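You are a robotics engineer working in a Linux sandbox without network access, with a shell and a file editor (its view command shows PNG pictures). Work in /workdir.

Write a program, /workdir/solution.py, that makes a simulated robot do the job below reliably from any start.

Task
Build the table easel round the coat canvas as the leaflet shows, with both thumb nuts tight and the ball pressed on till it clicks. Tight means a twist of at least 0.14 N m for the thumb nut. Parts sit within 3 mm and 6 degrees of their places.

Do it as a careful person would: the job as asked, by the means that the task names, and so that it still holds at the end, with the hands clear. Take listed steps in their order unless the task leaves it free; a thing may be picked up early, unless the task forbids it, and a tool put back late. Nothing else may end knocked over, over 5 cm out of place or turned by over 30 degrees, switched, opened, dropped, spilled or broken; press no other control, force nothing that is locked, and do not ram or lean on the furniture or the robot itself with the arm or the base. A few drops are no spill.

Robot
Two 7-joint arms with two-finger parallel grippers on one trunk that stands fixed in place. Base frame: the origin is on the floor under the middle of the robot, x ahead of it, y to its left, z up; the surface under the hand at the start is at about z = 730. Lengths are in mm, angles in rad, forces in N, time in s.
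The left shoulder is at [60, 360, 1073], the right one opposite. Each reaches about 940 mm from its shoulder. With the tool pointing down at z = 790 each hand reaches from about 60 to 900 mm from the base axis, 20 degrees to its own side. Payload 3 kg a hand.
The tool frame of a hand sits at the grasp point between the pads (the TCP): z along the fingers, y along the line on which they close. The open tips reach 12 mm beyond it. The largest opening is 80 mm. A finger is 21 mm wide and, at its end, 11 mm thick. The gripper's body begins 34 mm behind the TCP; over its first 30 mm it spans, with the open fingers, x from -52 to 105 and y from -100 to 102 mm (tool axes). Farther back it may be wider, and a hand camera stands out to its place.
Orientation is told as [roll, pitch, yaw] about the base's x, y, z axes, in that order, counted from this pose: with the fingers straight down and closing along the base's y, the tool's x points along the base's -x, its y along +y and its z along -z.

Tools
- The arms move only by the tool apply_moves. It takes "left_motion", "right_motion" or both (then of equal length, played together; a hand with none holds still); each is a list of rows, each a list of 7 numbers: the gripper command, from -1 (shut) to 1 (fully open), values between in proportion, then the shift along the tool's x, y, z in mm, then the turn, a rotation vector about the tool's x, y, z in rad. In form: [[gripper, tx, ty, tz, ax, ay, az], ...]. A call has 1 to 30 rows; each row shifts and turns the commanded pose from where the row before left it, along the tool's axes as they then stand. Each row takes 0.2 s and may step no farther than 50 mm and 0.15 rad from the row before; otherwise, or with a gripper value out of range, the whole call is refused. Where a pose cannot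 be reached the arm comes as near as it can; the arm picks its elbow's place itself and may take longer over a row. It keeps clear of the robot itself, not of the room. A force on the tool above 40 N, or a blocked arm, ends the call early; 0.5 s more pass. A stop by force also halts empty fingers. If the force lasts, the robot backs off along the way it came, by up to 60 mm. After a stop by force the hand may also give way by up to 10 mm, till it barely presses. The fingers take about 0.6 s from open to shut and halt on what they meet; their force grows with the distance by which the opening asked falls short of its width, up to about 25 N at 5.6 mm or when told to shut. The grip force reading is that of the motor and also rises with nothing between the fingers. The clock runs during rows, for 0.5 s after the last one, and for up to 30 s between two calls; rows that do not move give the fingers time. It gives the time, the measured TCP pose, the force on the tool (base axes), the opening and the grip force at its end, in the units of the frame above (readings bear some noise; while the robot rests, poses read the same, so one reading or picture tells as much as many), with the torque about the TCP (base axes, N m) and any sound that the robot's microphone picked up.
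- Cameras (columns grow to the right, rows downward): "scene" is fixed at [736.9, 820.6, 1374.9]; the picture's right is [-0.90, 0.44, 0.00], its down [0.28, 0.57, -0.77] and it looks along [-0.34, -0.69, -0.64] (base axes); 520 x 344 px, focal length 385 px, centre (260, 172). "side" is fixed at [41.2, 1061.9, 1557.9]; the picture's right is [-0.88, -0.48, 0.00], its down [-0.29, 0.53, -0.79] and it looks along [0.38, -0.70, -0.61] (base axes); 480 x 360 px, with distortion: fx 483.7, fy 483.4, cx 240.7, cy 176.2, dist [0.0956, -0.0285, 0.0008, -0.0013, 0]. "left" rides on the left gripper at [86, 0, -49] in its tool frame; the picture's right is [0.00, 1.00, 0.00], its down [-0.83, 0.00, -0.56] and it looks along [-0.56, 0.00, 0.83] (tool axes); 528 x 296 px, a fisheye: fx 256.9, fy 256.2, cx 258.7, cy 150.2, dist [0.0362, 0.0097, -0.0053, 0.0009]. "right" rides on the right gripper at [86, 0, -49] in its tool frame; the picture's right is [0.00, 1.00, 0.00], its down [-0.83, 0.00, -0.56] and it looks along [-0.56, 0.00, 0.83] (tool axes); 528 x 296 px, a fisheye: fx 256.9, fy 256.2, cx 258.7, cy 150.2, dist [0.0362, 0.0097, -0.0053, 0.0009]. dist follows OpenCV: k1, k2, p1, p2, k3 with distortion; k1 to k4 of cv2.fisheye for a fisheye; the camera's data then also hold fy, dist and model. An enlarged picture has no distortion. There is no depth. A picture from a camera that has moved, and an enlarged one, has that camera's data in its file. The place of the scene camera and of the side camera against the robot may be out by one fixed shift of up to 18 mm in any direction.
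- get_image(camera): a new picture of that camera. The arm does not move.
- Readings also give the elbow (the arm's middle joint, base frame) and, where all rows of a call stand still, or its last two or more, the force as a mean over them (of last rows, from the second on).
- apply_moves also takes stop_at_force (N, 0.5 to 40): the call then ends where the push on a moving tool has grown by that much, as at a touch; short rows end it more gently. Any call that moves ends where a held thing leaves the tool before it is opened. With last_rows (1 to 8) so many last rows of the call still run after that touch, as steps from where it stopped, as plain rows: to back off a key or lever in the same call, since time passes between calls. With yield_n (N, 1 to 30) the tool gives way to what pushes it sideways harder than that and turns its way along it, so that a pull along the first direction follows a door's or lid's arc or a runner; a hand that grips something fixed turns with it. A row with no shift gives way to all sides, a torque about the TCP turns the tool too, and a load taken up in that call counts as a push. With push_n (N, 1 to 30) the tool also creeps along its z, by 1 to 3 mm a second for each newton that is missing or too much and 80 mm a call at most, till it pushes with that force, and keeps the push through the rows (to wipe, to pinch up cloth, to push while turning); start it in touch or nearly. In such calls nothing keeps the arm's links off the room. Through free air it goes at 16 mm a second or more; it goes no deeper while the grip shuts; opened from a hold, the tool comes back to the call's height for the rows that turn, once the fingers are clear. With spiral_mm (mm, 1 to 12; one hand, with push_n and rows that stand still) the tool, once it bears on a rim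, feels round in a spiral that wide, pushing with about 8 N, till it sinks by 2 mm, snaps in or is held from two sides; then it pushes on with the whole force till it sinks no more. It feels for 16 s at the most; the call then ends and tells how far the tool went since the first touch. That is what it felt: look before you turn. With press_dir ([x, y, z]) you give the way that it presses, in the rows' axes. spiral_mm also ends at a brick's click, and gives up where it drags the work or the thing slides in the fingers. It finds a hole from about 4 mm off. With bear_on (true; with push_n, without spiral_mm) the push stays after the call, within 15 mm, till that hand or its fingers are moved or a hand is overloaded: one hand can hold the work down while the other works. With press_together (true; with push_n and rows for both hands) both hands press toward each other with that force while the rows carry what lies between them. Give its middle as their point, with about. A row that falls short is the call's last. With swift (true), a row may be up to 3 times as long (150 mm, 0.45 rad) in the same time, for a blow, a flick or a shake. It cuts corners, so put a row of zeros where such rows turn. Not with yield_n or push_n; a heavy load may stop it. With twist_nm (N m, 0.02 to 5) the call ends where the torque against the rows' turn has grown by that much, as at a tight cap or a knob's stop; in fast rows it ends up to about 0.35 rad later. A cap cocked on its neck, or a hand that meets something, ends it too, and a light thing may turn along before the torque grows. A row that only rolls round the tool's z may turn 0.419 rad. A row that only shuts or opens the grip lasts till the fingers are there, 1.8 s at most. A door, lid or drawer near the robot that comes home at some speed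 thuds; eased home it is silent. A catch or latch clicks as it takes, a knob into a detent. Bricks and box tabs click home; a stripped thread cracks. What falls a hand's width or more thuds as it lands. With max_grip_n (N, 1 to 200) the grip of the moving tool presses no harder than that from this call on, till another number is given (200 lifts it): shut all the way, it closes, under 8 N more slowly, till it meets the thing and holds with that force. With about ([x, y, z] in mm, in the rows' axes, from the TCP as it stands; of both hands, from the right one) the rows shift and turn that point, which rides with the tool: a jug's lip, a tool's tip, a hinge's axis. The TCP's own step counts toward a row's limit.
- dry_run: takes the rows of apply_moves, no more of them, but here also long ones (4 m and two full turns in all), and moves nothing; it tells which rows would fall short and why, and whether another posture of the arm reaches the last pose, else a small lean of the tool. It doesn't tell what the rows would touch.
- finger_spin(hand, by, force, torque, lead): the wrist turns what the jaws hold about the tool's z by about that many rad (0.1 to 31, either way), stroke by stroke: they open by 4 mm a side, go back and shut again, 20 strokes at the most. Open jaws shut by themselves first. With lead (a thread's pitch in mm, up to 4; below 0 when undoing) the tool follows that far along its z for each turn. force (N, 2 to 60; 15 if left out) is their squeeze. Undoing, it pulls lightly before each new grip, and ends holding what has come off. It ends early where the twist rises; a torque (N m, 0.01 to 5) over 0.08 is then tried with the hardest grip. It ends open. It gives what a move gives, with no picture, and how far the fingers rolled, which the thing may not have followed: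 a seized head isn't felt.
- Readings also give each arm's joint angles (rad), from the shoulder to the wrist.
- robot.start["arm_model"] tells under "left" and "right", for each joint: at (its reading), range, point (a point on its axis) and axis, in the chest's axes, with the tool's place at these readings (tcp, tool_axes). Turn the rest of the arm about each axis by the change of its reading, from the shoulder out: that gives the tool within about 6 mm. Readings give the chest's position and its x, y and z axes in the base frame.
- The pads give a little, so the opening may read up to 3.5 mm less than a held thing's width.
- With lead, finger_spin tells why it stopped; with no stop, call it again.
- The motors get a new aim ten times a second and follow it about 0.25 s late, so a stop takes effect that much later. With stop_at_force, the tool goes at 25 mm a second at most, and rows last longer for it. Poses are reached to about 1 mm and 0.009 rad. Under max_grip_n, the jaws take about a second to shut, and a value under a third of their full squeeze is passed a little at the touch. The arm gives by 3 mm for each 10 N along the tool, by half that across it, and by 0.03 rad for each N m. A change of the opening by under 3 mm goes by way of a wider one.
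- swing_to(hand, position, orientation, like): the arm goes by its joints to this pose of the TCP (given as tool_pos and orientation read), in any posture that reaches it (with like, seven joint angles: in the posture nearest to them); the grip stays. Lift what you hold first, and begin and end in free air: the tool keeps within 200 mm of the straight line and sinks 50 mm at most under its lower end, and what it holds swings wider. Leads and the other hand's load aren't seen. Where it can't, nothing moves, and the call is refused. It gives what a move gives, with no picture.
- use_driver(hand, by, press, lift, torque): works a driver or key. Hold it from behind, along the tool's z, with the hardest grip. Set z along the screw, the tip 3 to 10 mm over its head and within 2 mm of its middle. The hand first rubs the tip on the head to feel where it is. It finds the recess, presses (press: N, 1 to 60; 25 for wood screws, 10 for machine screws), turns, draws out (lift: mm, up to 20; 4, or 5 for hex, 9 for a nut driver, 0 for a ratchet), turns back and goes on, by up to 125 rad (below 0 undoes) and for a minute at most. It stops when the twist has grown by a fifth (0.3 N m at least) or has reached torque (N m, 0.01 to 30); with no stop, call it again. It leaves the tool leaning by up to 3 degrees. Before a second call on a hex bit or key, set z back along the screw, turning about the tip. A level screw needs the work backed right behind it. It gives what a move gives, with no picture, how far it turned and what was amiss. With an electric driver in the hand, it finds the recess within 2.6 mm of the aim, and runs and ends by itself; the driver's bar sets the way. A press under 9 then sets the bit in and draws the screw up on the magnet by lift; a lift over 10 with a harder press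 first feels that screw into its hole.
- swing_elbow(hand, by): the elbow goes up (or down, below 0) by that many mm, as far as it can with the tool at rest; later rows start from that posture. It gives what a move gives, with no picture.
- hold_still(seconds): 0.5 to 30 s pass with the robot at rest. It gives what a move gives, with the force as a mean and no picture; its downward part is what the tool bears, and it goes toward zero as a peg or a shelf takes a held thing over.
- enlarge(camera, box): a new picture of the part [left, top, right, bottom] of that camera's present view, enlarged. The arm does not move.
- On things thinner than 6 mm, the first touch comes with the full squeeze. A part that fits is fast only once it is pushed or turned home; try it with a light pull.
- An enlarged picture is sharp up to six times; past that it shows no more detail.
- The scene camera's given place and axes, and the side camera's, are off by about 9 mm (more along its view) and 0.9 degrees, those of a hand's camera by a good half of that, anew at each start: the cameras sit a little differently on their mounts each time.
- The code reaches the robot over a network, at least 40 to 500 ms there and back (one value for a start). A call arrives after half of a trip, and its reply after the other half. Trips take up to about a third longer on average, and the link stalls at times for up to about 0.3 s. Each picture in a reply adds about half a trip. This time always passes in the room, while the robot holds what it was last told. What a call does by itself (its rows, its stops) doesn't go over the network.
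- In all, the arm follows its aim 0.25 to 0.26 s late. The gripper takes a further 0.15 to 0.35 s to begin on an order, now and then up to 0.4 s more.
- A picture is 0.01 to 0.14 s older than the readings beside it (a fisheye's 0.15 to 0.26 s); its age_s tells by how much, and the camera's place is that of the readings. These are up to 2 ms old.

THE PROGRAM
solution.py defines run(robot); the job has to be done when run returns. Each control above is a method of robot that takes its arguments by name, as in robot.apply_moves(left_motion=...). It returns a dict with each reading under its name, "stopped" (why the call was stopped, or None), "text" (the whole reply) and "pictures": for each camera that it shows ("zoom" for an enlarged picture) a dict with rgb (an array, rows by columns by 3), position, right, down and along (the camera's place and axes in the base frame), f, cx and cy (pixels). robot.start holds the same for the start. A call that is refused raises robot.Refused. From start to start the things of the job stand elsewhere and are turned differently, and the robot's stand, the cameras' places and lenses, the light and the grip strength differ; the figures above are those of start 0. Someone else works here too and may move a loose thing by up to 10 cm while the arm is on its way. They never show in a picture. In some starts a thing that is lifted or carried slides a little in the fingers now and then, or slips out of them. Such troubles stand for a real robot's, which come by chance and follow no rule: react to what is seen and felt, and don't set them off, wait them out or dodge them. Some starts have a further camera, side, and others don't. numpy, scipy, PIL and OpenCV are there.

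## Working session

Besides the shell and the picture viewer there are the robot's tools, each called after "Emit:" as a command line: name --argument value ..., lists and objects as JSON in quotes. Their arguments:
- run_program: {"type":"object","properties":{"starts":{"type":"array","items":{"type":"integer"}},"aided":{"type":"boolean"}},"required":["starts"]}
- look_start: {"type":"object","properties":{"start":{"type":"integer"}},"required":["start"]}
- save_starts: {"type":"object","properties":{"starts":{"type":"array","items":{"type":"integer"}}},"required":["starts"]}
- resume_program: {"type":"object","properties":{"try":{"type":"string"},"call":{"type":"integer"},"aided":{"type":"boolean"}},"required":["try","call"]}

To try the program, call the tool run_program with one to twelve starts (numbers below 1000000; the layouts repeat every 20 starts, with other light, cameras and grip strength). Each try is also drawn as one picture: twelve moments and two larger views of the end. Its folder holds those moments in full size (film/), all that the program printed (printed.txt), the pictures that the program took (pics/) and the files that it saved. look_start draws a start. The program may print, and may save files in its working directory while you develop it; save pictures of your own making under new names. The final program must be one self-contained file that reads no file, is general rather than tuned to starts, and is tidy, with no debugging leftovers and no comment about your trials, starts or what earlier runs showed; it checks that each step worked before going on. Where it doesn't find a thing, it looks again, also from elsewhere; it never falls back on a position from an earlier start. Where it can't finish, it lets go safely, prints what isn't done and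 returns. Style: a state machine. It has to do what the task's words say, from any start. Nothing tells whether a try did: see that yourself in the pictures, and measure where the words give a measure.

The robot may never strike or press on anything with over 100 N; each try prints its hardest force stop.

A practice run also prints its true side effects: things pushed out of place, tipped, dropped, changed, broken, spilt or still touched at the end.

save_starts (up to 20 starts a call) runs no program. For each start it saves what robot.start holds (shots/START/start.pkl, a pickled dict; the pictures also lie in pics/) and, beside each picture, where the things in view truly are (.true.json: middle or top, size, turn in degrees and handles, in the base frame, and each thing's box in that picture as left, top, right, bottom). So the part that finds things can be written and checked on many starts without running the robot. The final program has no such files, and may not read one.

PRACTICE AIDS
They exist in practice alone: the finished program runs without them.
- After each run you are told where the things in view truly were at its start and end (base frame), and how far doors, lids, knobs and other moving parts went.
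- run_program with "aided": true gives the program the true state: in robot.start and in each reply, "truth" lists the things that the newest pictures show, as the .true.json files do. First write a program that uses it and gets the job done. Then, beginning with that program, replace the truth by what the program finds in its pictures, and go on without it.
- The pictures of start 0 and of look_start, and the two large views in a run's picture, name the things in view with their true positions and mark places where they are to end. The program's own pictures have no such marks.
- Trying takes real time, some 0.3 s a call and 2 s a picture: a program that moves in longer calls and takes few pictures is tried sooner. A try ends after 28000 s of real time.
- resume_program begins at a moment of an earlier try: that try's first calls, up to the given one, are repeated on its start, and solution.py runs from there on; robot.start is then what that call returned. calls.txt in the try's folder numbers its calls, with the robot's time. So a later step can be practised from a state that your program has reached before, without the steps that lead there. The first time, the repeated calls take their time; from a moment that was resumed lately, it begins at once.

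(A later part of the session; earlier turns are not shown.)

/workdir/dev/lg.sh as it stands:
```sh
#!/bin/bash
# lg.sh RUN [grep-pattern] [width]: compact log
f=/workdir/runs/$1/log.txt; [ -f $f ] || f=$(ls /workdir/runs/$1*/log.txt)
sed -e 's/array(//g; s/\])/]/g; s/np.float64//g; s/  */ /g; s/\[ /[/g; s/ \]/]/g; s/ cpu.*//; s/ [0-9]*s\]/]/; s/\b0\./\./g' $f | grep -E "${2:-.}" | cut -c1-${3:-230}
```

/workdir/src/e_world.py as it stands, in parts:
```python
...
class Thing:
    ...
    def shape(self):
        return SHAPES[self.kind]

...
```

```bash
cd /workdir; cat runs/033_start41/log.txt | cut -c1-220; grep -m3 swing_to runs/033_start41/replies.txt | tail -n1 | cut -c1-900
```

```text
[18 23s] left swing mean [ 0.07  0.18  0.04  0.11 -0.15 -0.31] sd [0.16 0.17 0.28 0.   0.   0.03] step sd [0.22 0.26 0.5  0.   0.   0.04] s/move 1.14
[18 23s] [[-0.3   0.2   0.1   0.    0.1   0.2 ]
 [ 0.6  -0.1   0.    0.2   0.2   0.  ]
 [ 0.    0.2  -0.4   0.4   0.2   0.5 ]
 [ 0.11  0.11  0.11  0.11  0.11  0.11]
 [-0.15 -0.15 -0.15 -0.15 -0.15 -0.15]
 [-0.32 -0.32 -0.32 -0.32 -0.21 -0.32]]
[32 65s] left feel mean [-0.06 -0.36 -0.23  0.11 -0.15 -0.31] sd [0.31 0.39 0.39 0.   0.   0.03] step sd [0.49 0.58 0.48 0.   0.   0.04] s/move 3.01
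[32 65s] [[ 0.2  -0.8   0.3  -0.4  -0.4  -0.2 ]
 [-0.8  -0.5   0.   -0.1   0.1  -0.2 ]
 [-0.8  -0.5  -0.1  -0.3   0.2  -0.1 ]
 [ 0.11  0.11  0.11  0.11  0.11  0.11]
 [-0.15 -0.15 -0.15 -0.15 -0.15 -0.15]
 [-0.32 -0.32 -0.32 -0.32 -0.32 -0.32]]
[38 84s] left twist mean [ 0.02 -0.57 -0.08  0.11 -0.15 -0.32] sd [0.41 0.52 0.18 0.   0.   0.  ] step sd [0.59 0.6  0.37 0.   0.   0.  ] s/move 3.15
[38 84s] [[ 0.2  -0.5  -0.6   0.5   0.3   0.2 ]
 [-0.3  -0.3  -0.2  -0.6  -0.3  -1.7 ]
 [-0.1  -0.2   0.2  -0.3   0.1  -0.2 ]
 [ 0.11  0.11  0.11  0.11  0.11  0.11]
 [-0.15 -0.15 -0.15 -0.15 -0.15 -0.15]
 [-0.32 -0.32 -0.32 -0.32 -0.32 -0.32]]
[46 109s] left yield mean [-0.06 -1.21  0.2   0.11 -0.15 -0.32] sd [0.27 0.36 0.2  0.   0.   0.  ] step sd [0.38 0.61 0.32 0.   0.   0.  ] s/move 3.15
[46 109s] [[-0.2   0.2  -0.1   0.3   0.2  -0.4 ]
 [-1.3  -1.2  -0.9  -1.1  -0.9  -2.1 ]
 [ 0.2   0.    0.5   0.3   0.4   0.  ]
 [ 0.11  0.11  0.11  0.11  0.11  0.11]
 [-0.15 -0.15 -0.15 -0.15 -0.15 -0.15]
 [-0.32 -0.32 -0.32 -0.32 -0.32 -0.32]]
[52 116s] left swing mean [-0.23  0.15  0.13  0.11 -0.15 -0.3 ] sd [0.11 0.13 0.12 0.   0.   0.04] step sd [0.05 0.21 0.25 0.   0.   0.05] s/move 1.12
[52 116s] [[-0.4  -0.3  -0.3  -0.2  -0.1  -0.1 ]
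 [ 0.2  -0.1   0.2   0.2   0.1   0.3 ]
 [ 0.2  -0.1   0.3   0.1   0.2   0.1 ]
 [ 0.11  0.11  0.11  0.11  0.11  0.11]
 [-0.15 -0.15 -0.15 -0.15 -0.15 -0.15]
 [-0.21 -0.32 -0.32 -0.32 -0.32 -0.32]]
[57 123s] still rows [[-0.1   0.3  -0.1   0.11 -0.15 -0.32]
 [-0.1   0.3  -0.1   0.11 -0.15 -0.32]
 [-0.1   0.3  -0.1   0.11 -0.15 -0.32]
 [-0.1   0.3  -0.1   0.11 -0.15 -0.32]
 [-0.1   0.3  -0.1   0.11 -0.15 -0.32]]
[65 132s] push_n [[-0.1   0.2  -0.8   0.11 -0.15 -0.32]
 [-0.2   0.1   0.1   0.11 -0.15 -0.32]
 [-0.2   0.1   0.1   0.11 -0.15 -0.32]
 [-0.2   0.1   0.1   0.11 -0.15 -0.32]] 8
right_grip_force: 0.0
right_joint angles: [-0.295, -0.864, -0.009, 2.606, -0.012, 1.398, -0.298]
right_elbow: [-117.0, -304.0, 1340.5]
left joints allow a turn about the tool's z of: [5.934, -0.698]
chest position: [-0.0, 0.1, 1072.9]
chest axes: [[1.0, 0.0, 0.0], [0.0, 1.0, 0.0], [0.0, 0.0, 1.0]]
[83 157s] right swing mean [ 0.14  0.22  0.08 -0.05  0.03 -0.19] sd [0.15 0.2  0.2  0.05 0.03 0.04] step sd [0.27 0.14 0.24 0.11 0.06 0.08] s/move 1.16
[83 157s] [[ 0.   -0.1   0.3  -0.1   0.3   0.  ]
 [-0.1  -0.1   0.1   0.    0.2   0.  ]
 [ 0.1   0.3   0.1   0.1   0.3   0.1 ]
 [-0.11  0.   -0.11  0.   -0.11  0.  ]
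 [ 0.    0.06  0.    0.06  0.    0.06]
 [-0.15 -0.23 -0.15 -0.23 -0.15 -0.23]]
[97 199s] right feel mean [ 1.26  0.14 -1.93 -0.04  0.03 -0.2 ] sd [0.59 0.49 1.03 0.05 0.03 0.04] step sd [0.56 0.79 0.84 0.1  0.06 0.07] s/move 3.04
[97 199s] [[ 0.6   0.6   0.6   0.8   1.8   1.3 ]
 [-0.4  -0.2   0.9  -0.5  -0.1   0.1 ]
 [-0.5  -1.   -0.7  -0.6  -1.   -2.1 ]
 [ 0.   -0.   -0.11 -0.   -0.11 -0.  ]
 [ 0.06 -0.    0.06 -0.    0.06 -0.  ]
 [-0.23 -0.23 -0.15 -0.23 -0.15 -0.23]]
[103 218s] right twist mean [ 2.3  -0.03 -4.47 -0.05  0.03 -0.21] sd [0.33 0.52 0.73 0.05 0.03 0.04] step sd [0.51 0.84 0.55 0.11 0.06 0.07] s/move 3.03
[103 218s] [[ 2.3   1.7   2.5   2.2   2.3   2.8 ]
 [-0.7   0.2  -0.5   0.6   0.6  -0.4 ]
 [-3.7  -3.6  -4.6  -4.2  -5.   -5.7 ]
 [-0.11 -0.   -0.11 -0.   -0.11 -0.  ]
 [ 0.06 -0.    0.06 -0.    0.06 -0.  ]
 [-0.26 -0.23 -0.15 -0.23 -0.15 -0.23]]
[111 242s] right yield mean [ 2.99  0.12 -6.77 -0.05  0.03 -0.25] sd [0.45 0.1  0.75 0.05 0.03 0.02] step sd [0.5  0.15 0.53 0.11 0.06 0.03] s/move 3.02
[111 242s] [[ 2.5   2.7   2.5   2.6   3.8   3.3 ]
 [ 0.1   0.1   0.    0.2   0.2   0.1 ]
 [-5.6  -6.3  -6.   -6.5  -7.3  -7.6 ]
 [-0.11 -0.   -0.11 -0.   -0.11 -0.  ]
 [ 0.06 -0.    0.06 -0.    0.06 -0.  ]
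 [-0.26 -0.23 -0.26 -0.23 -0.26 -0.23]]
[117 249s] right swing mean [ 0.2   0.4   0.03 -0.04  0.03 -0.2 ] sd [0.1  0.12 0.41 0.05 0.03 0.04] step sd [0.15 0.23 0.75 0.1  0.06 0.07] s/move 1.15
[117 249s] [[ 0.1   0.2   0.4   0.2   0.1   0.2 ]
 [ 0.4   0.3   0.6   0.3   0.5   0.3 ]
 [-0.1   0.    0.5  -0.2   0.6  -0.6 ]
 [-0.    0.   -0.11  0.   -0.11  0.  ]
 [-0.    0.06  0.    0.06  0.    0.06]
 [-0.23 -0.23 -0.15 -0.23 -0.15 -0.23]]
[122 256s] still rows [[ 0.3   0.3  -0.6   0.    0.06 -0.23]
 [ 0.3   0.3  -0.6  -0.   -0.   -0.23]
 [ 0.3   0.3  -0.6   0.    0.06 -0.23]
 [ 0.3   0.3  -0.6  -0.   -0.   -0.23]
 [ 0.3   0.3  -0.6  -0.   -0.   -0.23]]
[130 265s] push_n [[ 0.3   0.3  -0.6  -0.   -0.   -0.23]
 [ 0.3   0.3  -0.6   0.    0.06 -0.23]
 [ 0.3   0.3  -0.6   0.    0.06 -0.23]
 [ 0.3   0.3  -0.6  -0.   -0.   -0.23]]  79.8
right_grip_force: 0.0
right_joint angles: [0.234, 0.075, 0.148, 2.262, -0.239, 0.539, 0.572]
right_elbow: [158.6, -322.6, 1382.3]
right joints allow a turn about the tool's z of: [1.396, -4.189]
chest position: [-0.0, 0.1, 1072.9]
chest axes: [[1.0, 0.0, 0.0], [0.0, 1.0, 0.0], [0.0, 0.0, 1.0]]
3 swing_to {'hand': 'left', 'position': [623.2408275287813, 106.08805552008414, 1034.0769646184044], 'orientation': [-0.2184093880067816, 0.4408336366750776, 0.9614594263037683], 'like': [0.23497257027305304, 0.21040880796044806, 0.08307686862809684, 1.9434879952656623, 0.5697722966275919, 0.9731151890696389, 1.0030086855299012]} clock: 5.3 | left_tool_pos: [623.7, 105.8, 1033.8] | left_orientation: [-0.218, 0.44, 0.965] | left_ft_force: [0.4, -0.9, -0.5] | left_moment: [-0.03, -0.01, -0.03] | left_opening: 80.0 | left_grip_force: 0.0 | left_joint angles: [0.253, 0.211, 0.065, 1.943, 0.572, 0.974, 1.004] | right_tool_pos: [340.3, -449.8, 1149.9] | right_orientation: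 [-0.005, 0.0, -0.002] | right_ft_force: [1.0, -0.4, -0.3] | right_moment: [-0.01, 0.0, -0.01] | right_opening: 79.8 | right_grip_force: 0.1 | right_joint angles: [-0.295, -0.864, -0.009, 2.606, -0.012, 1.398, -0.298]
```

```bash
cd /workdir; dev/lg.sh 032_start30 '.' 170 | awk '/== clamp FIND/{f=1} f' | grep -vE 'easel \[|^\[[0-9]+\] box|== ball (FIND|RECOVER)|lay flat|hindrance' | head -90
```

```text
[869] == clamp FIND
[879] part [574.4 143.01 739.46 5.99 6.43 -85.52] plan direct left 2.02 3.69 grip [-13. . 17. 127.28 -127.28 .] z [-.01 .14 -.99] 64
[879] == clamp PICK
[886] last look [-.3 -.05 -.04 .18 .09 -.03] .93 175
[889] closed 46.9 48 [.03 -.68 .13 .01 -.11 .13] [. -.1 .]
[890] == clamp CARRY
[890] route direct 1.66 z [-.17 -. -.99] x [.01 -1. .] 58 0
[893] == clamp ALIGN
[907] in hand [1.29 -.39 -.44 -.01 .58 -.12] .84
[908] joint [-.6 .06 .17 .04 -.06 -.02] supports [[.18, .12, -.9 , -.01, 1.78, .39]]
[908] == clamp INSERT
[911] fed 22.61 1 [.34 .14 .] aside [. . .] F [-.64 -.39 -.41]
[912] fed 5.55 1 [.23 -.08 .] aside [.24 .1 .] F [-.09 -. 2.32]
[913] caught 5.42 1 [.21 -.18 .] aside [.24 .1 .] F [-.13 .8 .79]
[915] caught 5.5 2 [-.06 .52 .] aside [.22 .22 .] F [.47 .09 .79]
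[917] caught 5.56 3 [-.27 .53 .] aside [.29 .23 .] F [.35 -.31 1.48]
[919] caught 5.48 4 [-.15 .92 .] aside [.34 .18 .] F [-.46 .1 .93]
[921] caught 5.48 5 [-.15 .92 .] aside [.27 .2 .] F [-.56 .01 .92]
[923] caught 5.33 6 [-.44 .23 .] aside [.19 .2 .] F [.36 -.4 -.34]
[925] caught 5.61 7 [.03 .72 .] aside [.24 .14 .] F [.58 .79 .2]
[927] caught 5.48 8 [.45 .32 .] aside [.33 .26 .] F [-.18 -.7 .98]
[929] caught 5.48 9 [.45 .22 .] aside [.3 .15 .] F [-.8 -.29 1.69]
[931] caught 5.4 10 [-.04 .32 .] aside [.18 .11 .] F [.12 -.5 1.04]
[933] caught 5.57 11 [.34 .52 .] aside [.2 .04 .] F [-1.15 -.39 1.32]
[935] caught 5.55 12 [.24 .42 .] aside [.03 -.02 .] F [.36 .2 .27]
[937] caught 5.48 13 [-.16 -.08 .] aside [.08 .01 .] F [.93 .09 1.07]
[939] caught 5.85 14 [.19 .62 .] aside [.22 .02 .] F [1.36 .28 .94]
[940] TROUBLE the clamp does not find its way in
[940] == clamp RECOVER
[941] == clamp CARRY
[941] route direct 2.98 z [-.17 .01 -.99] x [.01 -1. -.01] 58 0
[941] == clamp ALIGN
[952] in hand [-.21 -.1 -.23 -.08 .21 -.02] .83
[953] joint [-.62 .02 .15 . -.15 -.01] supports [[-.12, .23, -.6 , . , 2.76, .49]]
[953] == clamp INSERT
[956] fed 22.31 1 [-.16 -.5 .] aside [. . .] F [.1 -. .53]
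[957] fed 4.87 1 [-.24 -.08 .] aside [-.11 -.35 .] F [-.45 .5 1.34]
[958] caught 4.78 1 [-.73 -.07 .] aside [-.11 -.35 .] F [-.24 -.1 1.28]
[960] caught 4.74 2 [-.93 -.47 .] aside [-.15 -.36 .] F [-.61 -.39 .5]
[962] caught 4.72 3 [-.52 -.38 .] aside [-.24 -.42 .] F [-1.14 1.21 .7]
[964] caught 4.72 4 [-.51 .02 .] aside [-.41 -.24 .] F [.29 -. .06]
[966] caught 4.68 5 [-.71 -.27 .] aside [-.37 -.24 .] F [-.32 .8 .14]
[968] caught 4.66 6 [-.81 -.17 .] aside [-.42 -.12 .] F [-.29 .3 .45]
[970] caught 4.78 7 [-.72 .73 .] aside [-.46 -.07 .] F [-.19 .7 1.59]
[972] caught 4.45 8 [-1.38 .24 .] aside [-.49 .03 .] F [-.81 .11 1.07]
[974] caught 4.52 9 [-.48 -.28 .] aside [-.61 .05 .] F [.11 1.4 1.14]
[976] caught 4.59 10 [-1.19 1.23 .] aside [-.59 .26 .] F [-.51 -.09 .51]
[978] caught 4.72 11 [-1.02 .23 .] aside [-.67 .24 .] F [-.59 .31 1.52]
[980] caught 4.4 12 [-1.67 .14 .] aside [-.76 .29 .] F [.91 -.01 .58]
[982] caught 4.4 13 [-1.66 1.04 .] aside [-.62 .29 .] F [-.27 -.6 .86]
[984] caught 4.56 14 [-.78 .53 .] aside [-.66 .2 .] F [-.23 -.1 .67]
[985] TROUBLE the clamp does not find its way in
[985] == clamp RECOVER
[986] == clamp CARRY
[986] route stopover 1.75 z [-.14 .01 -.99] x [-. -1. -.01] 64 0
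[986] == clamp PUT_DOWN
[992] put [-.36 -.83 -.6 .01 -.01 .25]
[993] released [.5 1. .] 63.7
[994] == clamp FIND
[1000] part [666.29 348.44 739.37 .02 7.98 -.4] plan direct left .84 1.29 grip [-13. . 16.94 . 170. .] z [.04 -. -1.] 60
[1000] == clamp PICK
[1004] last look [.5 -. .06 -.04 .04 .08] .96 213
[1007] closed 43.4 44 [-.01 .3 -.25 .19 -.2 .08] [-.2 . .2]
[1008] == clamp CARRY
[1008] route direct .39 z [-.01 . -1.] x [-1. -.01 .01] 54 0
[1011] == clamp ALIGN
[1024] in hand [-.33 -.46 -.22 .19 .2 -.1] .88
[1025] joint [-.11 .11 .06 -. -.25 -.] supports [[-.1 , -.05, -.54, .06, 2.85, .56]]
[1025] == clamp INSERT
[1028] fed 22.64 1 [-.25 .54 .] aside [. . .] F [.07 -.7 .12]
[1029] fed 4.52 1 [-.76 -.5 .] aside [-.18 .38 .] F [-.86 -.29 .75]
[1030] caught 4.33 1 [-1.23 -.6 .] aside [-.18 .38 .] F [.28 -.4 .66]
[1032] caught 4.52 2 [-.75 .1 .] aside [-.13 .32 .] F [.5 .29 .6]
[1034] caught 4.52 3 [.27 .29 .] aside [-.06 .36 .] F [-.42 .01 1.14]
[1036] caught 4.35 4 [-.61 .4 .] aside [-.12 .36 .] F [-.59 .91 .49]
[1038] caught 4.36 5 [-.52 .29 .] aside [-.21 .5 .] F [-1.39 .52 1.46]
[1040] caught 4.37 6 [-1.54 .11 .] aside [-.42 .57 .] F [-.98 .71 .93]
[1042] caught -.6 7 [-.38 -.01 .] aside [-.57 .68 .] F [.18 .4 1.76]
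[1042] heard []
[1042] == clamp CONFIRM
[1045] in hand [1.07 .47 -1.06 -.04 .17 .21] .86
[1046] joint [-.71 .08 .53 -. -.06 .02] supports [[-.05, .14, -.23, .27, 1.46, .99]]
[1046] confirm [.64 -. -.69 -.37 1.5 -.35]
[1047] released [.8 -.5 .2] 54.9
[1048] == clamp VERIFY
[1052] locate [.06 -.01 -1.23 -.54 3.33 -.19] .91 405
[1052] == clamp NEXT_STEP
[1060] part [483.65 -302.73 729.85 . -. .23] plan direct right 1.01 1.32 grip [3.65 . 18.12 -. -150. -.] z [-.25 -.43 -.87] 39.8
[1060] == ball PICK
[1065] last look [-.11 -.08 -.09 -.01 -.01 -.09] .9 50
```

```bash
cd /workdir; dev/lg.sh 032_start33 '.' 170 | awk '/== mast INSERT/{f=1} /== canvas FIND/{f=0} f' | grep -vE 'easel \[|^\[[0-9]+\] box' | head -50; for s in 23 31 32 33 34 38; do echo -n "$s: "; dev/lg.sh 032_start$s '.' 170 | awk '/== ball INSERT/{f=1} /== drawer FIND/{f=0} f' | grep -E 'pressed|confirm|locate' | head -3 | tr '\n' ' '; echo; done
```

```text
[829] == mast INSERT
[831] fed 9.41 1 [.04 .13 .] aside [. . .] F [1.08 .36 -.35]
[832] fed 3.39 1 [-.28 -.42 .] aside [.02 .09 .] F [.72 -.83 -.3]
[833] fed -1.1 1 [.81 -.21 .] aside [.02 .09 .] F [.33 -.84 5.81]
[833] heard []
[833] == mast CONFIRM
[836] in hand [-.09 -.54 -2.77 .06 5.13 -.03] .75
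[837] joint [-1.1 -.04 .44 .01 .24 -.01] supports [[.81, -.28, -.13, -.06, .36, .5]]
[837] confirm [.48 7.39 .34 5.52 -.2 .]
[837] TROUBLE the mast did not go in
[837] == mast RECOVER
[838] == mast CARRY
[838] route direct 2.44 z [.01 -.97 -.25] x [-.15 .25 -.96] 20 0
[838] == mast ALIGN
[851] in hand [.97 .27 2.82 .02 -4.78 -.04] .82
[852] joint [-.07 . -.27 -.02 .01 .02] supports [[.87, -1.1 , -.01, .35, .14, .33]]
[852] == mast CARRY
[852] route direct 1.37 z [-.01 -.94 -.34] x [-.15 .34 -.93] 20 0
[853] == mast ALIGN
[864] in hand [-.1 .03 -.11 .04 -.17 -.01] .84
[865] joint [.11 -.05 -.17 .02 .01 -.05] supports [[.97, -1.05, -.06, .33, -.29, .45]]
[865] == mast INSERT
[867] fed 8.15 1 [.15 -.38 .] aside [. . .] F [-.26 1.01 -.04]
[868] fed 2.79 1 [.07 -.17 .] aside [.1 -.26 .] F [.47 -.72 -.74]
[869] caught -.95 1 [.11 .71 .] aside [.1 -.26 .] F [-.04 . .3]
[869] heard []
[869] == mast CONFIRM
[872] in hand [7. -.44 -2.79 -. 2.36 .08] .71
[873] joint [-.13 -.02 .54 -.01 -.38 .01] supports [[.61, -.35, -.14, -.02, -.12, -.02]]
[873] confirm [.6 6.42 -7. 2.56 -.27 .5]
[873] TROUBLE the mast did not go in
[873] == mast RECOVER
[874] == mast CARRY
[874] route direct 2.62 z [-.01 -.95 -.3] x [-.14 .3 -.94] 20 0
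[874] == mast ALIGN
[887] in hand [-6.7 .52 1.42 .02 -1.57 .09] .88
[888] joint [-.14 .02 -.03 .02 .01 -.01] supports [[.55, -1.03, -.18, .42, .02, .4]]
[888] == mast CARRY
[888] route direct 2.57 z [-.01 -.94 -.34] x [-.15 .33 -.93] 20 0
[889] == mast ALIGN
[900] in hand [-.15 -.23 .75 .05 -.19 -.08] .83
[901] joint [.05 -.02 -.13 . .01 -.06] supports [[.64, -1.14, .03, .39, -.31, .5]]
[901] == mast INSERT
[903] fed 8.17 1 [.69 -.07 .] aside [. . .] F [-.08 -1.2 .2]
[904] fed 3.45 1 [.79 .1 .] aside [.48 -.05 .] F [.47 .88 -.25]
[905] fed -1.23 1 [.66 .48 .] aside [.48 -.05 .] F [-.27 1.03 6.82]
[905] heard []
[905] == mast CONFIRM
[908] in hand [2.53 -.4 -1.56 .01 2.34 .05] .75
[909] joint [-.99 -.05 .83 -.01 -.39 .] supports [[.93, -.4 , -.08, -.01, .46, .26]]
23: [747] pressed ((-1.294322718737476), [.09, -.18, .]) [.96 -.18 21.52] [751] confirm [.18 .11 -1.04 -.01 .11 -.1] [757] locate [.01 .01 -.27 .15 .09 -.17] .92 146 
31: [1007] pressed ((-1.5607161690529665), [.45, -.42, .]) [-1.05 .45 21.31] [1011] confirm [-.04 -.15 -.66 -.36 .31 -.65] [1017] locate [.04 .03 -.31 .11 .01 -.1] .92 132 
32: [769] pressed ((-2.812431080630404), [1.9 , -.04, .]) [-.09 -.09 19.63] [773] confirm [.46 .32 -1.05 -.53 -1.09 .45] [779] locate [.03 .05 -.33 .06 .31 .02] .89 147 
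33: [1091] pressed ((-3.7450122008126527), [.65, -.08, .]) [-.37 -.93 18.86] [1095] confirm [.2 .13 -.69 -.15 -.83 .42] [1101] locate [.06 .02 -.76 -.26 .27 -.32] .92 145 
34: [962] pressed ((-1.3314534887658738), [-1.74, -.33, .]) [-.59 1.3 20.87] [966] confirm [.01 .1 -.79 -.3 -.33 -.47] [972] locate [.03 .06 -.33 -.3 .11 .03] .92 145 
38: [948] pressed ((-.940602427828253), [.7 , -.03, .]) [.08 1.86 20.67] [952] confirm [.34 -.27 -.36 -.51 -.58 -.53] [958] locate [.03 .03 -.12 -.34 -.01 -.01] .94 138 
```

```bash
cd /workdir; dev/lg.sh 032_start30 '.' 190 | awk '/== ball PICK/{f=1} f' | grep -vE 'easel \[|^\[[0-9]+\] box' | head -36; ls runs/032_start30/snap | tail -n 14 | tr '\n' ' '; python3 - <<'EOF'
import cv2,numpy as np,glob
fs=['runs/032_start30/snap/0953_ALIGN.jpg','runs/032_start33/snap/0837_CONFIRM.jpg',sorted(glob.glob('runs/032_start30/snap/*CONFIRM.jpg'))[-1]]
ims=[cv2.imread(f) for f in fs]
W=max(i.shape[1] for i in ims); ims=[np.pad(i,((0,0),(0,W-i.shape[1]),(0,0))) for i in ims]
im=np.vstack(ims); cv2.imwrite('view/a.jpg',cv2.resize(im,None,fx=0.75,fy=0.75,interpolation=cv2.INTER_AREA),[1,90]); print(im.shape)
EOF
```

```text
[1060] == ball PICK
[1065] last look [-.11 -.08 -.09 -.01 -.01 -.09] .9 50
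[1068] closed 22.4 23.8 [.26 .01 .59 .24 -.32 .05] [.7 .4 .]
[1069] == ball CARRY
[1069] route direct .41 z [.27 .26 -.93] x [.82 .44 .36] 33.8 0
[1073] == ball ALIGN
[1090] in hand [2.99 .38 -1.61 -.6 2.08 .45] .68
[1091] joint [-1.48 .03 .71 -.12 .1 .05] supports [[-.29, .63, -.72, .06, 2.65, 1.19]]
[1091] == ball INSERT
[1093] fed 9.8 1 [-.25 .53 .] aside [. . .] F [.33 -. 3.11]
[1094] pressed ((1.3212398787657094), [.58, 1.28, .]) [-1.66 .45 18.61]
[1094] heard []
[1094] == ball CONFIRM
[1097] in hand [3.24 -.57 -7.31 1.88 .92 -.4] .74
[1098] joint [-.07 -.03 -.08 -.03 .06 -.07] supports [[.23, .51, -.42, -.07, 2.01, 1.16]]
[1098] confirm [.81 1.88 8.89 2.47 -.62 1.34]
[1098] TROUBLE the ball did not go in
[1098] == ball RECOVER
[1099] == ball CARRY
[1099] route direct 1.27 z [.29 -.01 -.96] x [.96 .02 .29] 33.8 0
[1100] == ball ALIGN
[1119] in hand [.9 .11 -.08 .18 -1.33 .27] .72
[1120] joint [-.04 .04 .1 -.07 -.27 .06] supports [[.29, .41, -.65, .12, 2.51, .83]]
[1120] == ball INSERT
[1122] fed 9.9 1 [.16 .02 .] aside [. . .] F [-.28 .11 3.71]
[1123] pressed ((-.18467417089732407), [-.1 , .55, .]) [-.65 .74 18.9]
[1123] heard []
[1123] == ball CONFIRM
[1126] in hand [-.63 .07 -5.65 -.31 -.77 .1] .72
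[1127] joint [.04 . . -.03 -.09 -.01] supports [[.44, .37, -.32, .09, 1.05, .84]]
[1127] confirm [-.71 .7 4.07 .18 1.15 -.02]
[1128] released [-.3 .3 -.2] 33.8
[1129] == ball VERIFY
[1133] locate [-.11 -.02 .87 .27 -.85 -.] .31 108
[1144] locate [-.13 -.03 1.76 .2 -.55 .05] .2 192
[1144] == ball VERIFY
1098_CONFIRM.jpg 1098_CONFIRM.pkl 1120_ALIGN.jpg 1120_ALIGN.pkl 1127_CONFIRM.jpg 1127_CONFIRM.pkl 1133_VERIFY.jpg 1133_VERIFY.pkl 1144_VERIFY.jpg 1144_VERIFY.pkl 1147_VERIFY.jpg 1147_VERIFY.pkl 1156_VERIFY.jpg 1156_VERIFY.pkl (1584, 2112, 3)
```

View /workdir/view/a.jpg

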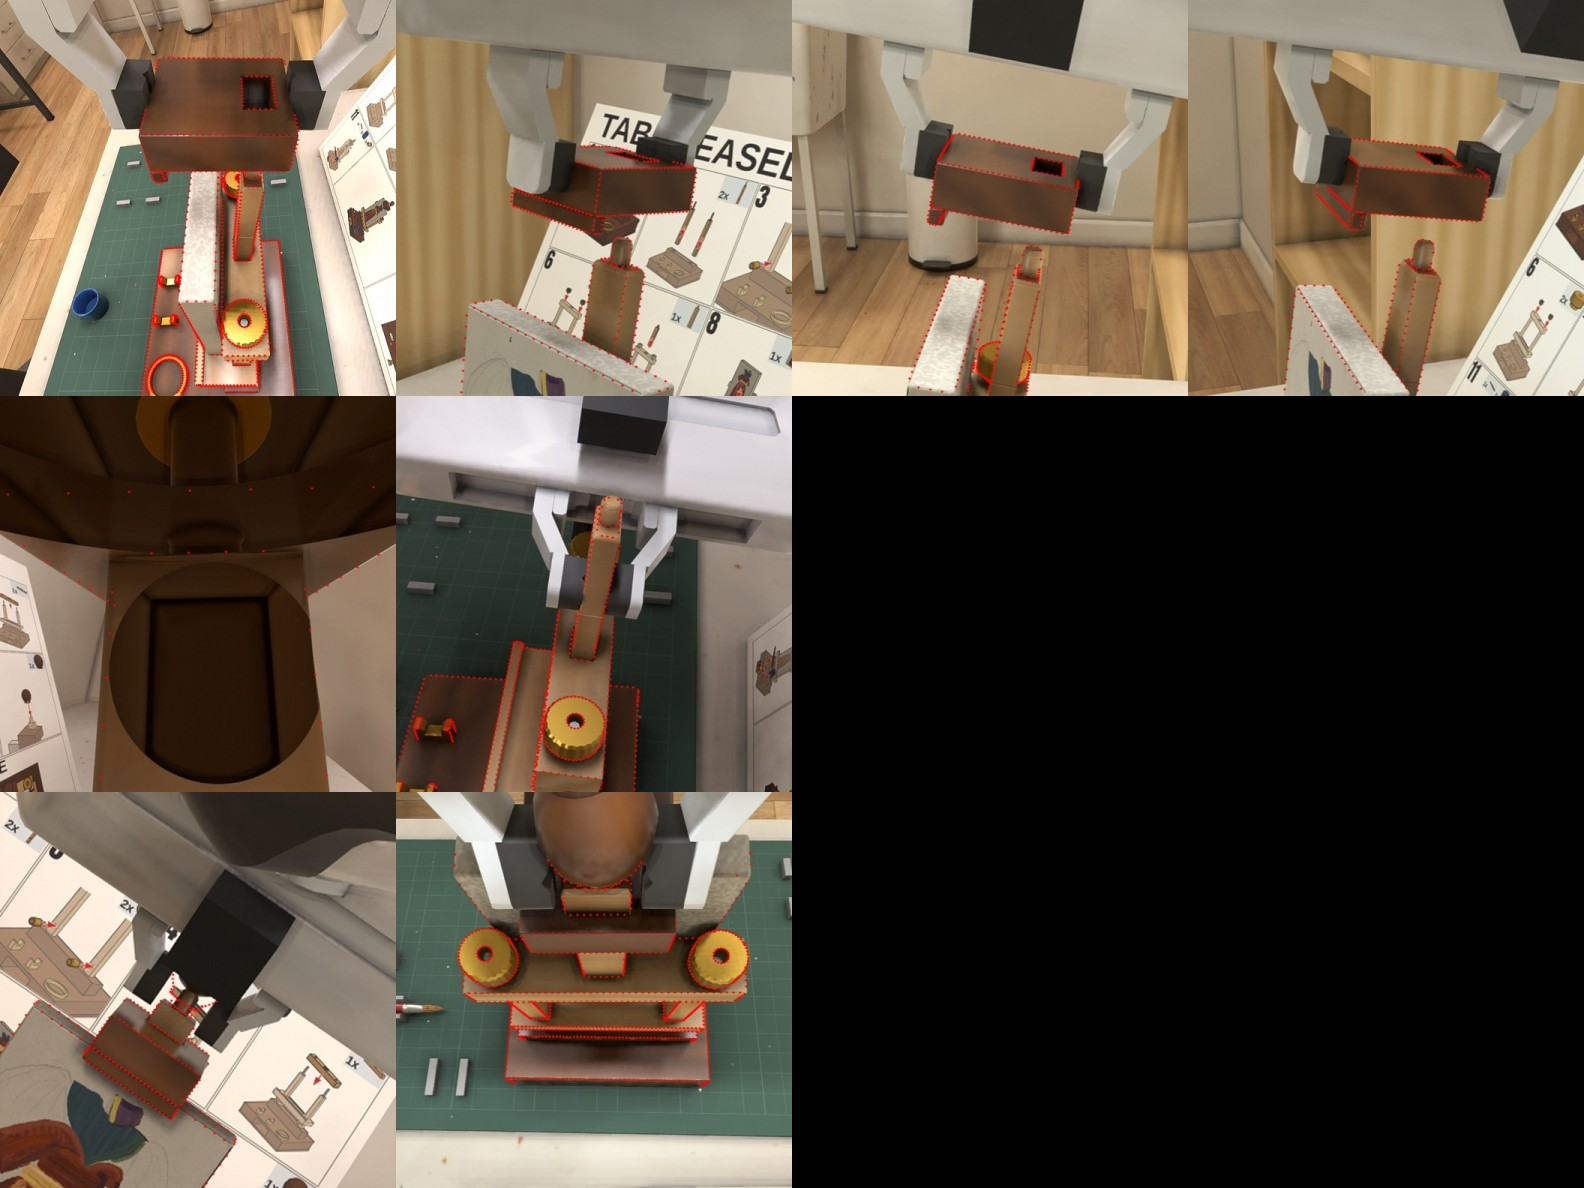

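```bash
cd /workdir; cat src/f_search.py | sed -n 95,312p; cp runs/032_start30/snap/1065_pick.jpg view/a.jpg
```

```text
    area, filled, band, spilt = sum(c.cover(kind, pose) for c in colours)
    return filled / (area + 30) - spilt / (band + 30)


def plan_view(colours, material, points):
    """How much the material shows at a sheet of points, over all views."""
    total, weights = 0, 0.05
    for c in colours:
        pixels = c.view.project_sheet(points)
        steep = unit(c.view.eye - points[::4, ::4])[..., 2].astype(np.float32)
        weight = sample(c.free, pixels) * c.view.contains(pixels) * cv2.resize(steep ** 4, points.shape[1::-1])
        total, weights = total + weight * sample(c.like[material], pixels) / 255, weights + weight
    return (total / weights).astype(np.float32)


def grid_step(kind):
    return 4.0 if SHAPES[kind].radius > 45 else 2.5


@functools.lru_cache(maxsize=None)
def footprints(kind):
    """For each way a part can lie: its pose over its middle, that middle's height, and a template."""
    shape, step, found = SHAPES[kind], grid_step(kind), []
    middle = shape.cloud.mean(0)
    half = int((shape.radius + 14) / step)
    lifts = (0, 8) if kind in ('upright', 'mast', 'brush') else (0,)      # these may lie on rests
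    for rest, (up, lift) in enumerate(itertools.product(RESTS[kind], lifts)):
        upright = kind in ROUND and abs(unit(up) @ ROUND[kind]) > 0.99
        for yaw in np.linspace(0, 2 * np.pi, 1 if upright else 36 if shape.radius > 45 else 12, endpoint=False):
            pose = frame(R=rot(yaw * Z) @ swing(up, Z)) @ frame(-middle)
            mask = np.zeros((2 * half + 1,) * 2, np.uint8)
            for vertices in shape.solids:
                corners = np.round(8 * (apply(pose, vertices)[:, 1::-1] / step + half)).astype(np.int32)
                cv2.fillConvexPoly(mask, cv2.convexHull(corners), 1, shift=3)
            band = cv2.dilate(mask, np.ones((3, 3), np.uint8), iterations=int(8 / step)) - mask
            template = (mask / mask.sum() - band / band.sum()).astype(np.float32)
            found.append((rest, pose, lift - apply(pose, shape.vertices)[:, 2].min(), template))
    return found


def guesses(world, kind, colours, middle, half, places):
    """Likely poses of a part within a rectangle, in lists that share one place."""
    axes = [np.arange(m - h, m + h, grid_step(kind)) for m, h in zip(middle, half)]
    ground = np.dstack([*np.meshgrid(*axes, indexing='ij'), np.zeros((len(axes[0]), len(axes[1])))])
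    ground[..., 2] = cv2.dilate(world.floor(ground), np.ones((5, 5), np.uint8))
    sheets, peaks = {}, []
    for rest, pose, height, template in footprints(kind):
        lift = 4 * round(height / 4)
        if lift not in sheets:
            sheets[lift] = plan_view(colours, MATERIAL[kind], ground + lift * Z)
        scores = cv2.matchTemplate(np.pad(sheets[lift], len(template) // 2), template, cv2.TM_CCORR)
        for _ in range(places):
            i, j = np.unravel_index(scores.argmax(), scores.shape)
            peaks.append((scores[i, j], rest, shifted(pose, ground[i, j] + height * Z)))
            scores[max(i - 7, 0):i + 8, max(j - 7, 0):j + 8] = -1
    found, shape = [], SHAPES[kind]
    for score, rest, pose in sorted(peaks, key=lambda peak: -peak[0]):
        here = apply(pose, shape.centre)
        place = next((p for p in found if np.linalg.norm((p[0] - here)[:2]) < max(18, 0.4 * shape.radius)), None)
        if not place and len(found) < places and score > 0.25:
            found.append((here, score, [(rest, pose)]))
        elif place and score > 0.65 * place[1]:
            alike = [other for r, other in place[2] if r == rest]
            if len(alike) < 4 and all(gap(other, pose)[1] > 1.0 for other in alike):
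                place[2].append((rest, pose))
    return [[pose for _, pose in poses] for _, _, poses in found]


def best_views(views, point, count):
    """The views that show a point largest."""
    seen = [view for view in views if view.contains(view.project(point), 10) and not view.hidden(point[None])[0]]
    return sorted(seen, key=lambda view: -view.scale(point))[:count]


def lookalikes(kind, pose):
    """The pose, and others in which the part would show much the same outline."""
    shape = SHAPES[kind]
    if kind == 'ball':
        return [pose]
    middle = frame(np.median(shape.cloud, 0) if kind == 'drawer' else shape.cloud.mean(0))
    turns = [np.pi * X] if kind in ROUND else [np.pi * X, np.pi * Y, np.pi * Z]
    turns += [np.pi / 2 * Z, -np.pi / 2 * Z] * (kind in ('clamp', 'upright'))
    poses = [pose] + [pose @ middle @ turn(vector) @ inv(middle) for vector in turns]
    length = np.eye(3)[np.ptp(shape.vertices, axis=0).argmax()]
    return poses + [pose @ frame(d * length) for d in (-6, 6) if shape.radius > 45]


def identify(world, kind, poses, colours, others):
    """Fit each guess of how a part lies; gives the best one's score and pose."""
    shape = SHAPES[kind]
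    views = best_views([c.view for c in colours], apply(poses[0], shape.centre), 4)
    others = [(s, T) for s, T in others
              if any(screened(view.eye, apply(poses[0], shape.vertices), [(s, T)]).any() for view in views)]

    def rating(pose):
        share, count = agreement(shape, pose, views, others)
        lift = world.lift(shape, pose)
        return share + colour_match(kind, pose, colours) - 0.05 * max(-lift - 2, lift - 10, 0), share * count

    def ranked(poses, reaches):
        poses = [fit(shape, pose, views, reaches, (6, 6, 5, 0.2, 0.2, 0.25), others) for pose in poses]
        scores, supports = np.array([rating(pose) for pose in poses]).T
        return [(scores[i] / 2, poses[i]) for i in np.argsort(-scores - 0.6 * supports / (supports.max() + 1))]

    poses = [pose for _, pose in ranked(poses, (6, 4, 3, 2, 1.5))]
    poses = [pose for _, pose in ranked(lookalikes(kind, poses[0]) + poses[1:3], (3, 2, 1.5, 1))]
    return ranked(poses[:2], (1.5, 1, 0.7, 0.7))[0]


def find_parts(world, kinds, views, known, middle, half, hint=None):
    """Look for parts of the listed kinds within a rectangle; gives (kind, pose) of those found.

    known lists the solids that are accounted for; hint is a thing as it was last seen.
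    Large parts are settled first.
    """
    known, found = list(known), []
    colours = [Colours(world, view, known) for view in views]
    for group in (('box',), ('drawer', 'ledge'), ('rail', 'upright'), ('mast', 'clamp', 'pot'),
                  ('brush',), ('nut', 'peg', 'ball')):
        wanted, rated = [kind for kind in kinds if kind in group], []
        for kind in set(wanted):
            places = 1 + sum(MATERIAL[other] == MATERIAL[kind] for other in wanted)
            starts = guesses(world, kind, colours, middle, half, places)
            if hint and hint.kind == kind:
                starts = [[hint.pose, *poses] for poses in starts[:1]] + starts[1:] or [[hint.pose]]
            for poses in starts:
                rated.append((*identify(world, kind, poses, colours, known), kind))
        for score, pose, kind in sorted(rated, key=lambda entry: -entry[0]):
            if kind in wanted and score > 0.5 and colour_match(kind, pose, colours) > 0.35:
                wanted.remove(kind)
                found.append((kind, pose))
                known.append((SHAPES[kind], pose))
                for c in colours:
                    c.set_aside(SHAPES[kind], pose)
    return found


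def lay_flat(world, kind, pose, views, others):
    """The nearest pose in which a part lies squarely on the table, if the pictures allow it; else its own."""
    shape, up = SHAPES[kind], pose[2, :3]
    rests = [*unit(RESTS[kind]), *np.eye(3), *-np.eye(3)]
    if kind in ROUND:
        rests = [ROUND[kind], -ROUND[kind], unit(up * (1 - ROUND[kind]))]
    rest = max(rests, key=lambda rest: rest @ up)
    if rest @ up < (0.85 if kind == 'ball' else 0.97):
        return pose
    flat = nudge(pose, apply(pose, shape.centre), np.r_[0, 0, 0, rotvec(swing(pose[:3, :3] @ rest, Z))])
    lift = world.lift(shape, flat)
    flat = fit(shape, shifted(flat, -lift * (lift < 4) * Z), views, (1.5, 1, 0.7),
               (3, 3, 0.2 if lift < 4 else 2, 0.001, 0.001, 0.1), others)
    shares = [agreement(shape, T, views, others, 0.8)[0] for T in (flat, pose)]
    note('lay flat', kind, np.degrees(np.arccos(min(rest @ up, 1))), lift, tuple(shares))  # dev
    return flat if shares[0] > shares[1] - 0.04 else pose


def find_mat(views):
    """The pose of the one large green rectangle on the table, or None."""
    step = 6.0
    axes = np.arange(0, 1300, step), np.arange(-900, 900, step)
    ground = np.dstack([*np.meshgrid(*axes, indexing='ij'), np.full((len(axes[0]), len(axes[1])), TABLE_HEIGHT)])
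    total, weights = 0, 0.01
    for view in views:
        pixels = view.project_sheet(ground)
        free = np.zeros(view.rgb.shape[:2], np.uint8)
        for shape, pose in view.screens:
            paint(view, free, shape, pose)
        weight = view.contains(pixels) * (1.0 - sample(free, pixels))
        tint = sample(tints(view), pixels)
        tint -= np.median(tint[weight > 0], 0)
        total, weights = total + weight * ramp(tint[..., 0], -0.12, -0.24) * (tint[..., 2] < 0), weights + weight
    green, best = (total / weights).astype(np.float32), (0.3, None)
    square = np.dstack(np.meshgrid(*[np.arange(-72, 73) * step] * 2, indexing='ij'))
    for yaw in np.arange(-88, 90, 2) * DEG:
        out = (np.abs(square @ rot(yaw * Z)[:2, :2]) - MAT_HALF).max(2)
        inner, outer = (out < 0) & (out > -25), (out > 0) & (out < 25)
        scores = cv2.filter2D(green, -1, (inner / inner.sum() - outer / outer.sum()).astype(np.float32))
        if scores.max() > best[0]:
            place = ground[np.unravel_index(scores.argmax(), scores.shape)]
            best = scores.max(), frame(place + MAT_THICKNESS * Z, rot(yaw * Z))
    return best[1]


def face_points(x, *patches):
    """Points on an upright face, for patches given as (y values, z values)."""
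    return np.array([(x, y, z) for ys, zs in patches for y in ys for z in zs], float)


# The dark and the blank places of the two printed things.
PRINTS = {
    'leaflet': (apply(PAGE, face_points(0, ((-148, -120, -92), (30, 55, 78)), ((142, 160, 178), (220,)),
                                        ((22, 40, 55), (32,)), ((40,), (55, 70)), ((-80,), (147,)))),
                apply(PAGE, face_points(0, ((-170, -70), (30, 55, 78)), ((142, 160, 178), (197, 250)),
                                        ((0, 80), (32, 70)), ((-108, -52), (147,))))),
    'canvas': (face_points(-8, ((-16, 0, 16), (25, 45, 62)), ((-9, 9), (92, 104))),
               face_points(-8, ((-43, 43), (25, 50, 75, 130)), ((-28, 28), (135,))))}


def find_print(kind, views, around, reach, others=()):
    """The pose of a printed thing that stands within reach (x, y, yaw) of a pose, and its edges' score."""
    dark, blank = PRINTS[kind]
    signs = np.r_[np.full(len(dark), -1 / len(dark)), np.full(len(blank), 1 / len(blank))]
    shifts = np.array(list(itertools.product(*[np.arange(-r, r + 1, 6.0) for r in reach[:2]], [0])))
    lights = [cv2.GaussianBlur(tints(view)[..., 2], (0, 0), 2.0) for view in views]
    rated = []
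    for yaw in np.arange(-reach[2], reach[2] + 1, 3) * DEG:
        points = apply(around, shifts[:, None] + np.vstack([dark, blank]) @ rot(yaw * Z).T)
        scores = 0
        for view, light in zip(views, lights):
            pixels = view.project_sheet(points)
            seen, values = view.contains(pixels), sample(light, pixels)
            mean = (values * seen).sum(1, keepdims=True) / (seen.sum(1, keepdims=True) + 1e-6)
            scores = scores + (np.clip(values - mean, -0.4, 0.4) * seen) @ signs
        rated.append((scores.max(), around @ frame(shifts[scores.argmax()], rot(yaw * Z))))
    shape, fitted = SHAPES[kind], []
    for _, pose in sorted(rated, key=lambda entry: -entry[0])[:3]:
        pose = fit(shape, pose, views, (8, 6, 4, 3, 2, 1.5, 1), (10, 10, 1, 0.002, 0.002, 0.1), others)
        fitted.append((agreement(shape, pose, views, others, 1.0)[0], pose))
    return max(fitted, key=lambda entry: entry[0])
```

View /workdir/view/a.jpg

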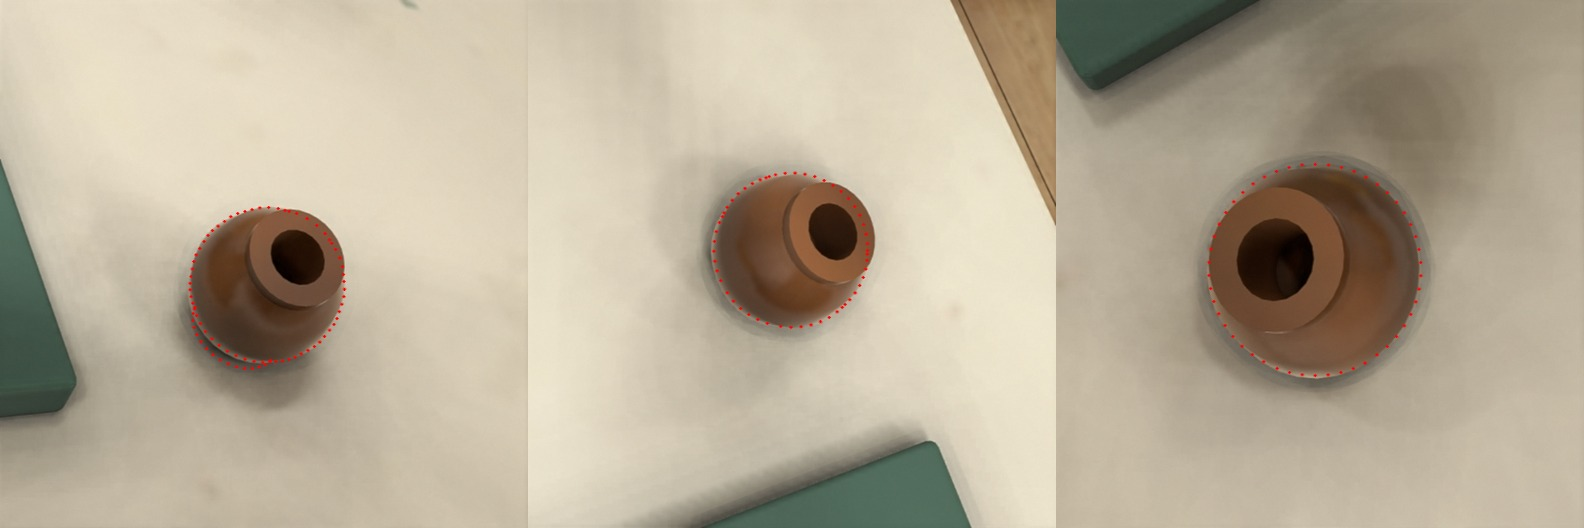

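```bash
cd /workdir; dev/lg.sh 032_start25 '.' 200 | awk '/== head_rail FIND/{f=1} f' | grep -vE 'easel \[|^\[[0-9]+\] box' | head -24; echo; dev/lg.sh 032_start34 '.' 200 | awk '/== brush FIND/{f=1} f' | grep -vE 'easel \[|^\[[0-9]+\] box' | head -22; echo;  dev/lg.sh 032_start35 '.' 200 | grep -vE 'easel \[|^\[[0-9]+\] box' | awk '/errands/{f=1} f' | head -12;  dev/lg.sh 032_start35 '.' 200 | awk '/== right_peg FIND/{f=1} f' | head -22
```

```text
[418] == head_rail FIND
[429] lay flat rail .13 -.77 (.92, .92)
[429] part [749.53 458.45 741.96 113.76 -24.64 113.76] plan hand_over left .54 1.95 grip [7.37 -25. 9. 58.63 -83.74 -83.74] z [-.14 -.31 -.94] 34
[429] == head_rail PICK
[435] last look [-.05 .48 -.01 -.04 .09 .01] .94 122
[438] closed 17.7 18 [-.36 .31 -.63 .11 .01 .05] [-1.1 -.6 -.4]
[439] == head_rail CARRY
[439] route hand_over 1.41 z [.6 -.77 -.22] x [-.72 -.64 .26] 38.0 0
[439] == head_rail HAND_OVER
[439] TROUBLE the hands find no place to meet
[439] == head_rail RECOVER
[439] == head_rail CARRY
[439] route hand_over 1.41 z [.6 -.77 -.22] x [-.72 -.64 .26] 38.0 0
[439] == head_rail HAND_OVER
[439] TROUBLE the hands find no place to meet
[439] == head_rail RECOVER
[439] == head_rail CARRY
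[439] route hand_over 1.41 z [.6 -.77 -.22] x [-.72 -.64 .26] 38.0 0
[439] == head_rail HAND_OVER
[439] TROUBLE the hands find no place to meet
[439] == head_rail RECOVER
[439] == head_rail CARRY
[439] route hand_over 1.41 z [.6 -.77 -.22] x [-.72 -.64 .26] 38.0 0
[439] == head_rail HAND_OVER

[1163] == brush FIND
[1175] lay flat brush .12 7.79 (.92, .92)
[1175] part [643.13 -144.63 751.12 .01 -.08 -.13] plan direct right .52 3.73 grip [. -7. -4.5 . . -90.] z [. . -1.] 26
[1175] == brush PICK
[1179] last look [-.09 -.18 .12 .04 . .04] .93 132
[1182] closed 8.7 10 [-.51 .32 .34 .17 .05 -.1] [-1.4 .8 .1]
[1183] == brush CARRY
[1183] == brush PUT_DOWN
[1183] TROUBLE the right arm finds no clear way
[1183] == brush RECOVER
[1183] == brush CARRY
[1183] == brush PUT_DOWN
[1183] TROUBLE the right arm finds no clear way
[1183] == brush RECOVER
[1183] == brush CARRY
[1183] == brush PUT_DOWN
[1183] TROUBLE the right arm finds no clear way
[1183] == brush RECOVER
[1183] == brush CARRY
[1183] == brush PUT_DOWN
[1183] TROUBLE the right arm finds no clear way
[1183] == brush RECOVER

[112] errands [('peg', [847.02, 39.55, 746.84])]
[112] == - NEXT_STEP
[112] == right_upright FIND
[120] lay flat peg .28 -.29 (.93, .93)
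[120] hindrance 30.0 None
[120] == right_upright FIND
[128] lay flat upright .06 7.34 (.9, .9)
[128] part [618.22 448.96 752.3 90.01 -.07 -.07] plan direct left .21 .36 grip [. -2.64 85. -76.58 -76.58 -64.26] z [. .17 -.98] 30
[128] == right_upright PICK
[135] last look [-.5 -.53 -.34 -.1 .12 .07] .86 154
[138] closed 13.0 14 [.4 -.34 -1.23 -.04 -.07 .14] [.5 .2 .]
[139] == right_upright CARRY
[224] == right_peg FIND
[240] lay flat peg .7 -.88 (.89, .89)
[240] hindrance 30.0 None
[240] == right_peg FIND
[252] lay flat peg .08 -1.36 (.85, .86)
[252] hindrance 30.0 None
[252] == right_peg FIND
[264] lay flat peg .46 -.98 (.89, .88)
[264] hindrance 30.0 None
[264] TROUBLE the right peg cannot be gripped where it lies
[264] == right_peg RECOVER
[264] == right_peg FIND
[276] lay flat peg .2 -1.54 (.85, .85)
[276] hindrance 30.0 None
[276] == right_peg FIND
[288] lay flat peg .82 -.99 (.9, .89)
[288] hindrance 30.0 None
[288] == right_peg FIND
[300] lay flat peg .62 -1.17 (.9, .89)
[300] hindrance 30.0 None
[300] TROUBLE the right peg cannot be gripped where it lies
[300] == right_peg RECOVER
```

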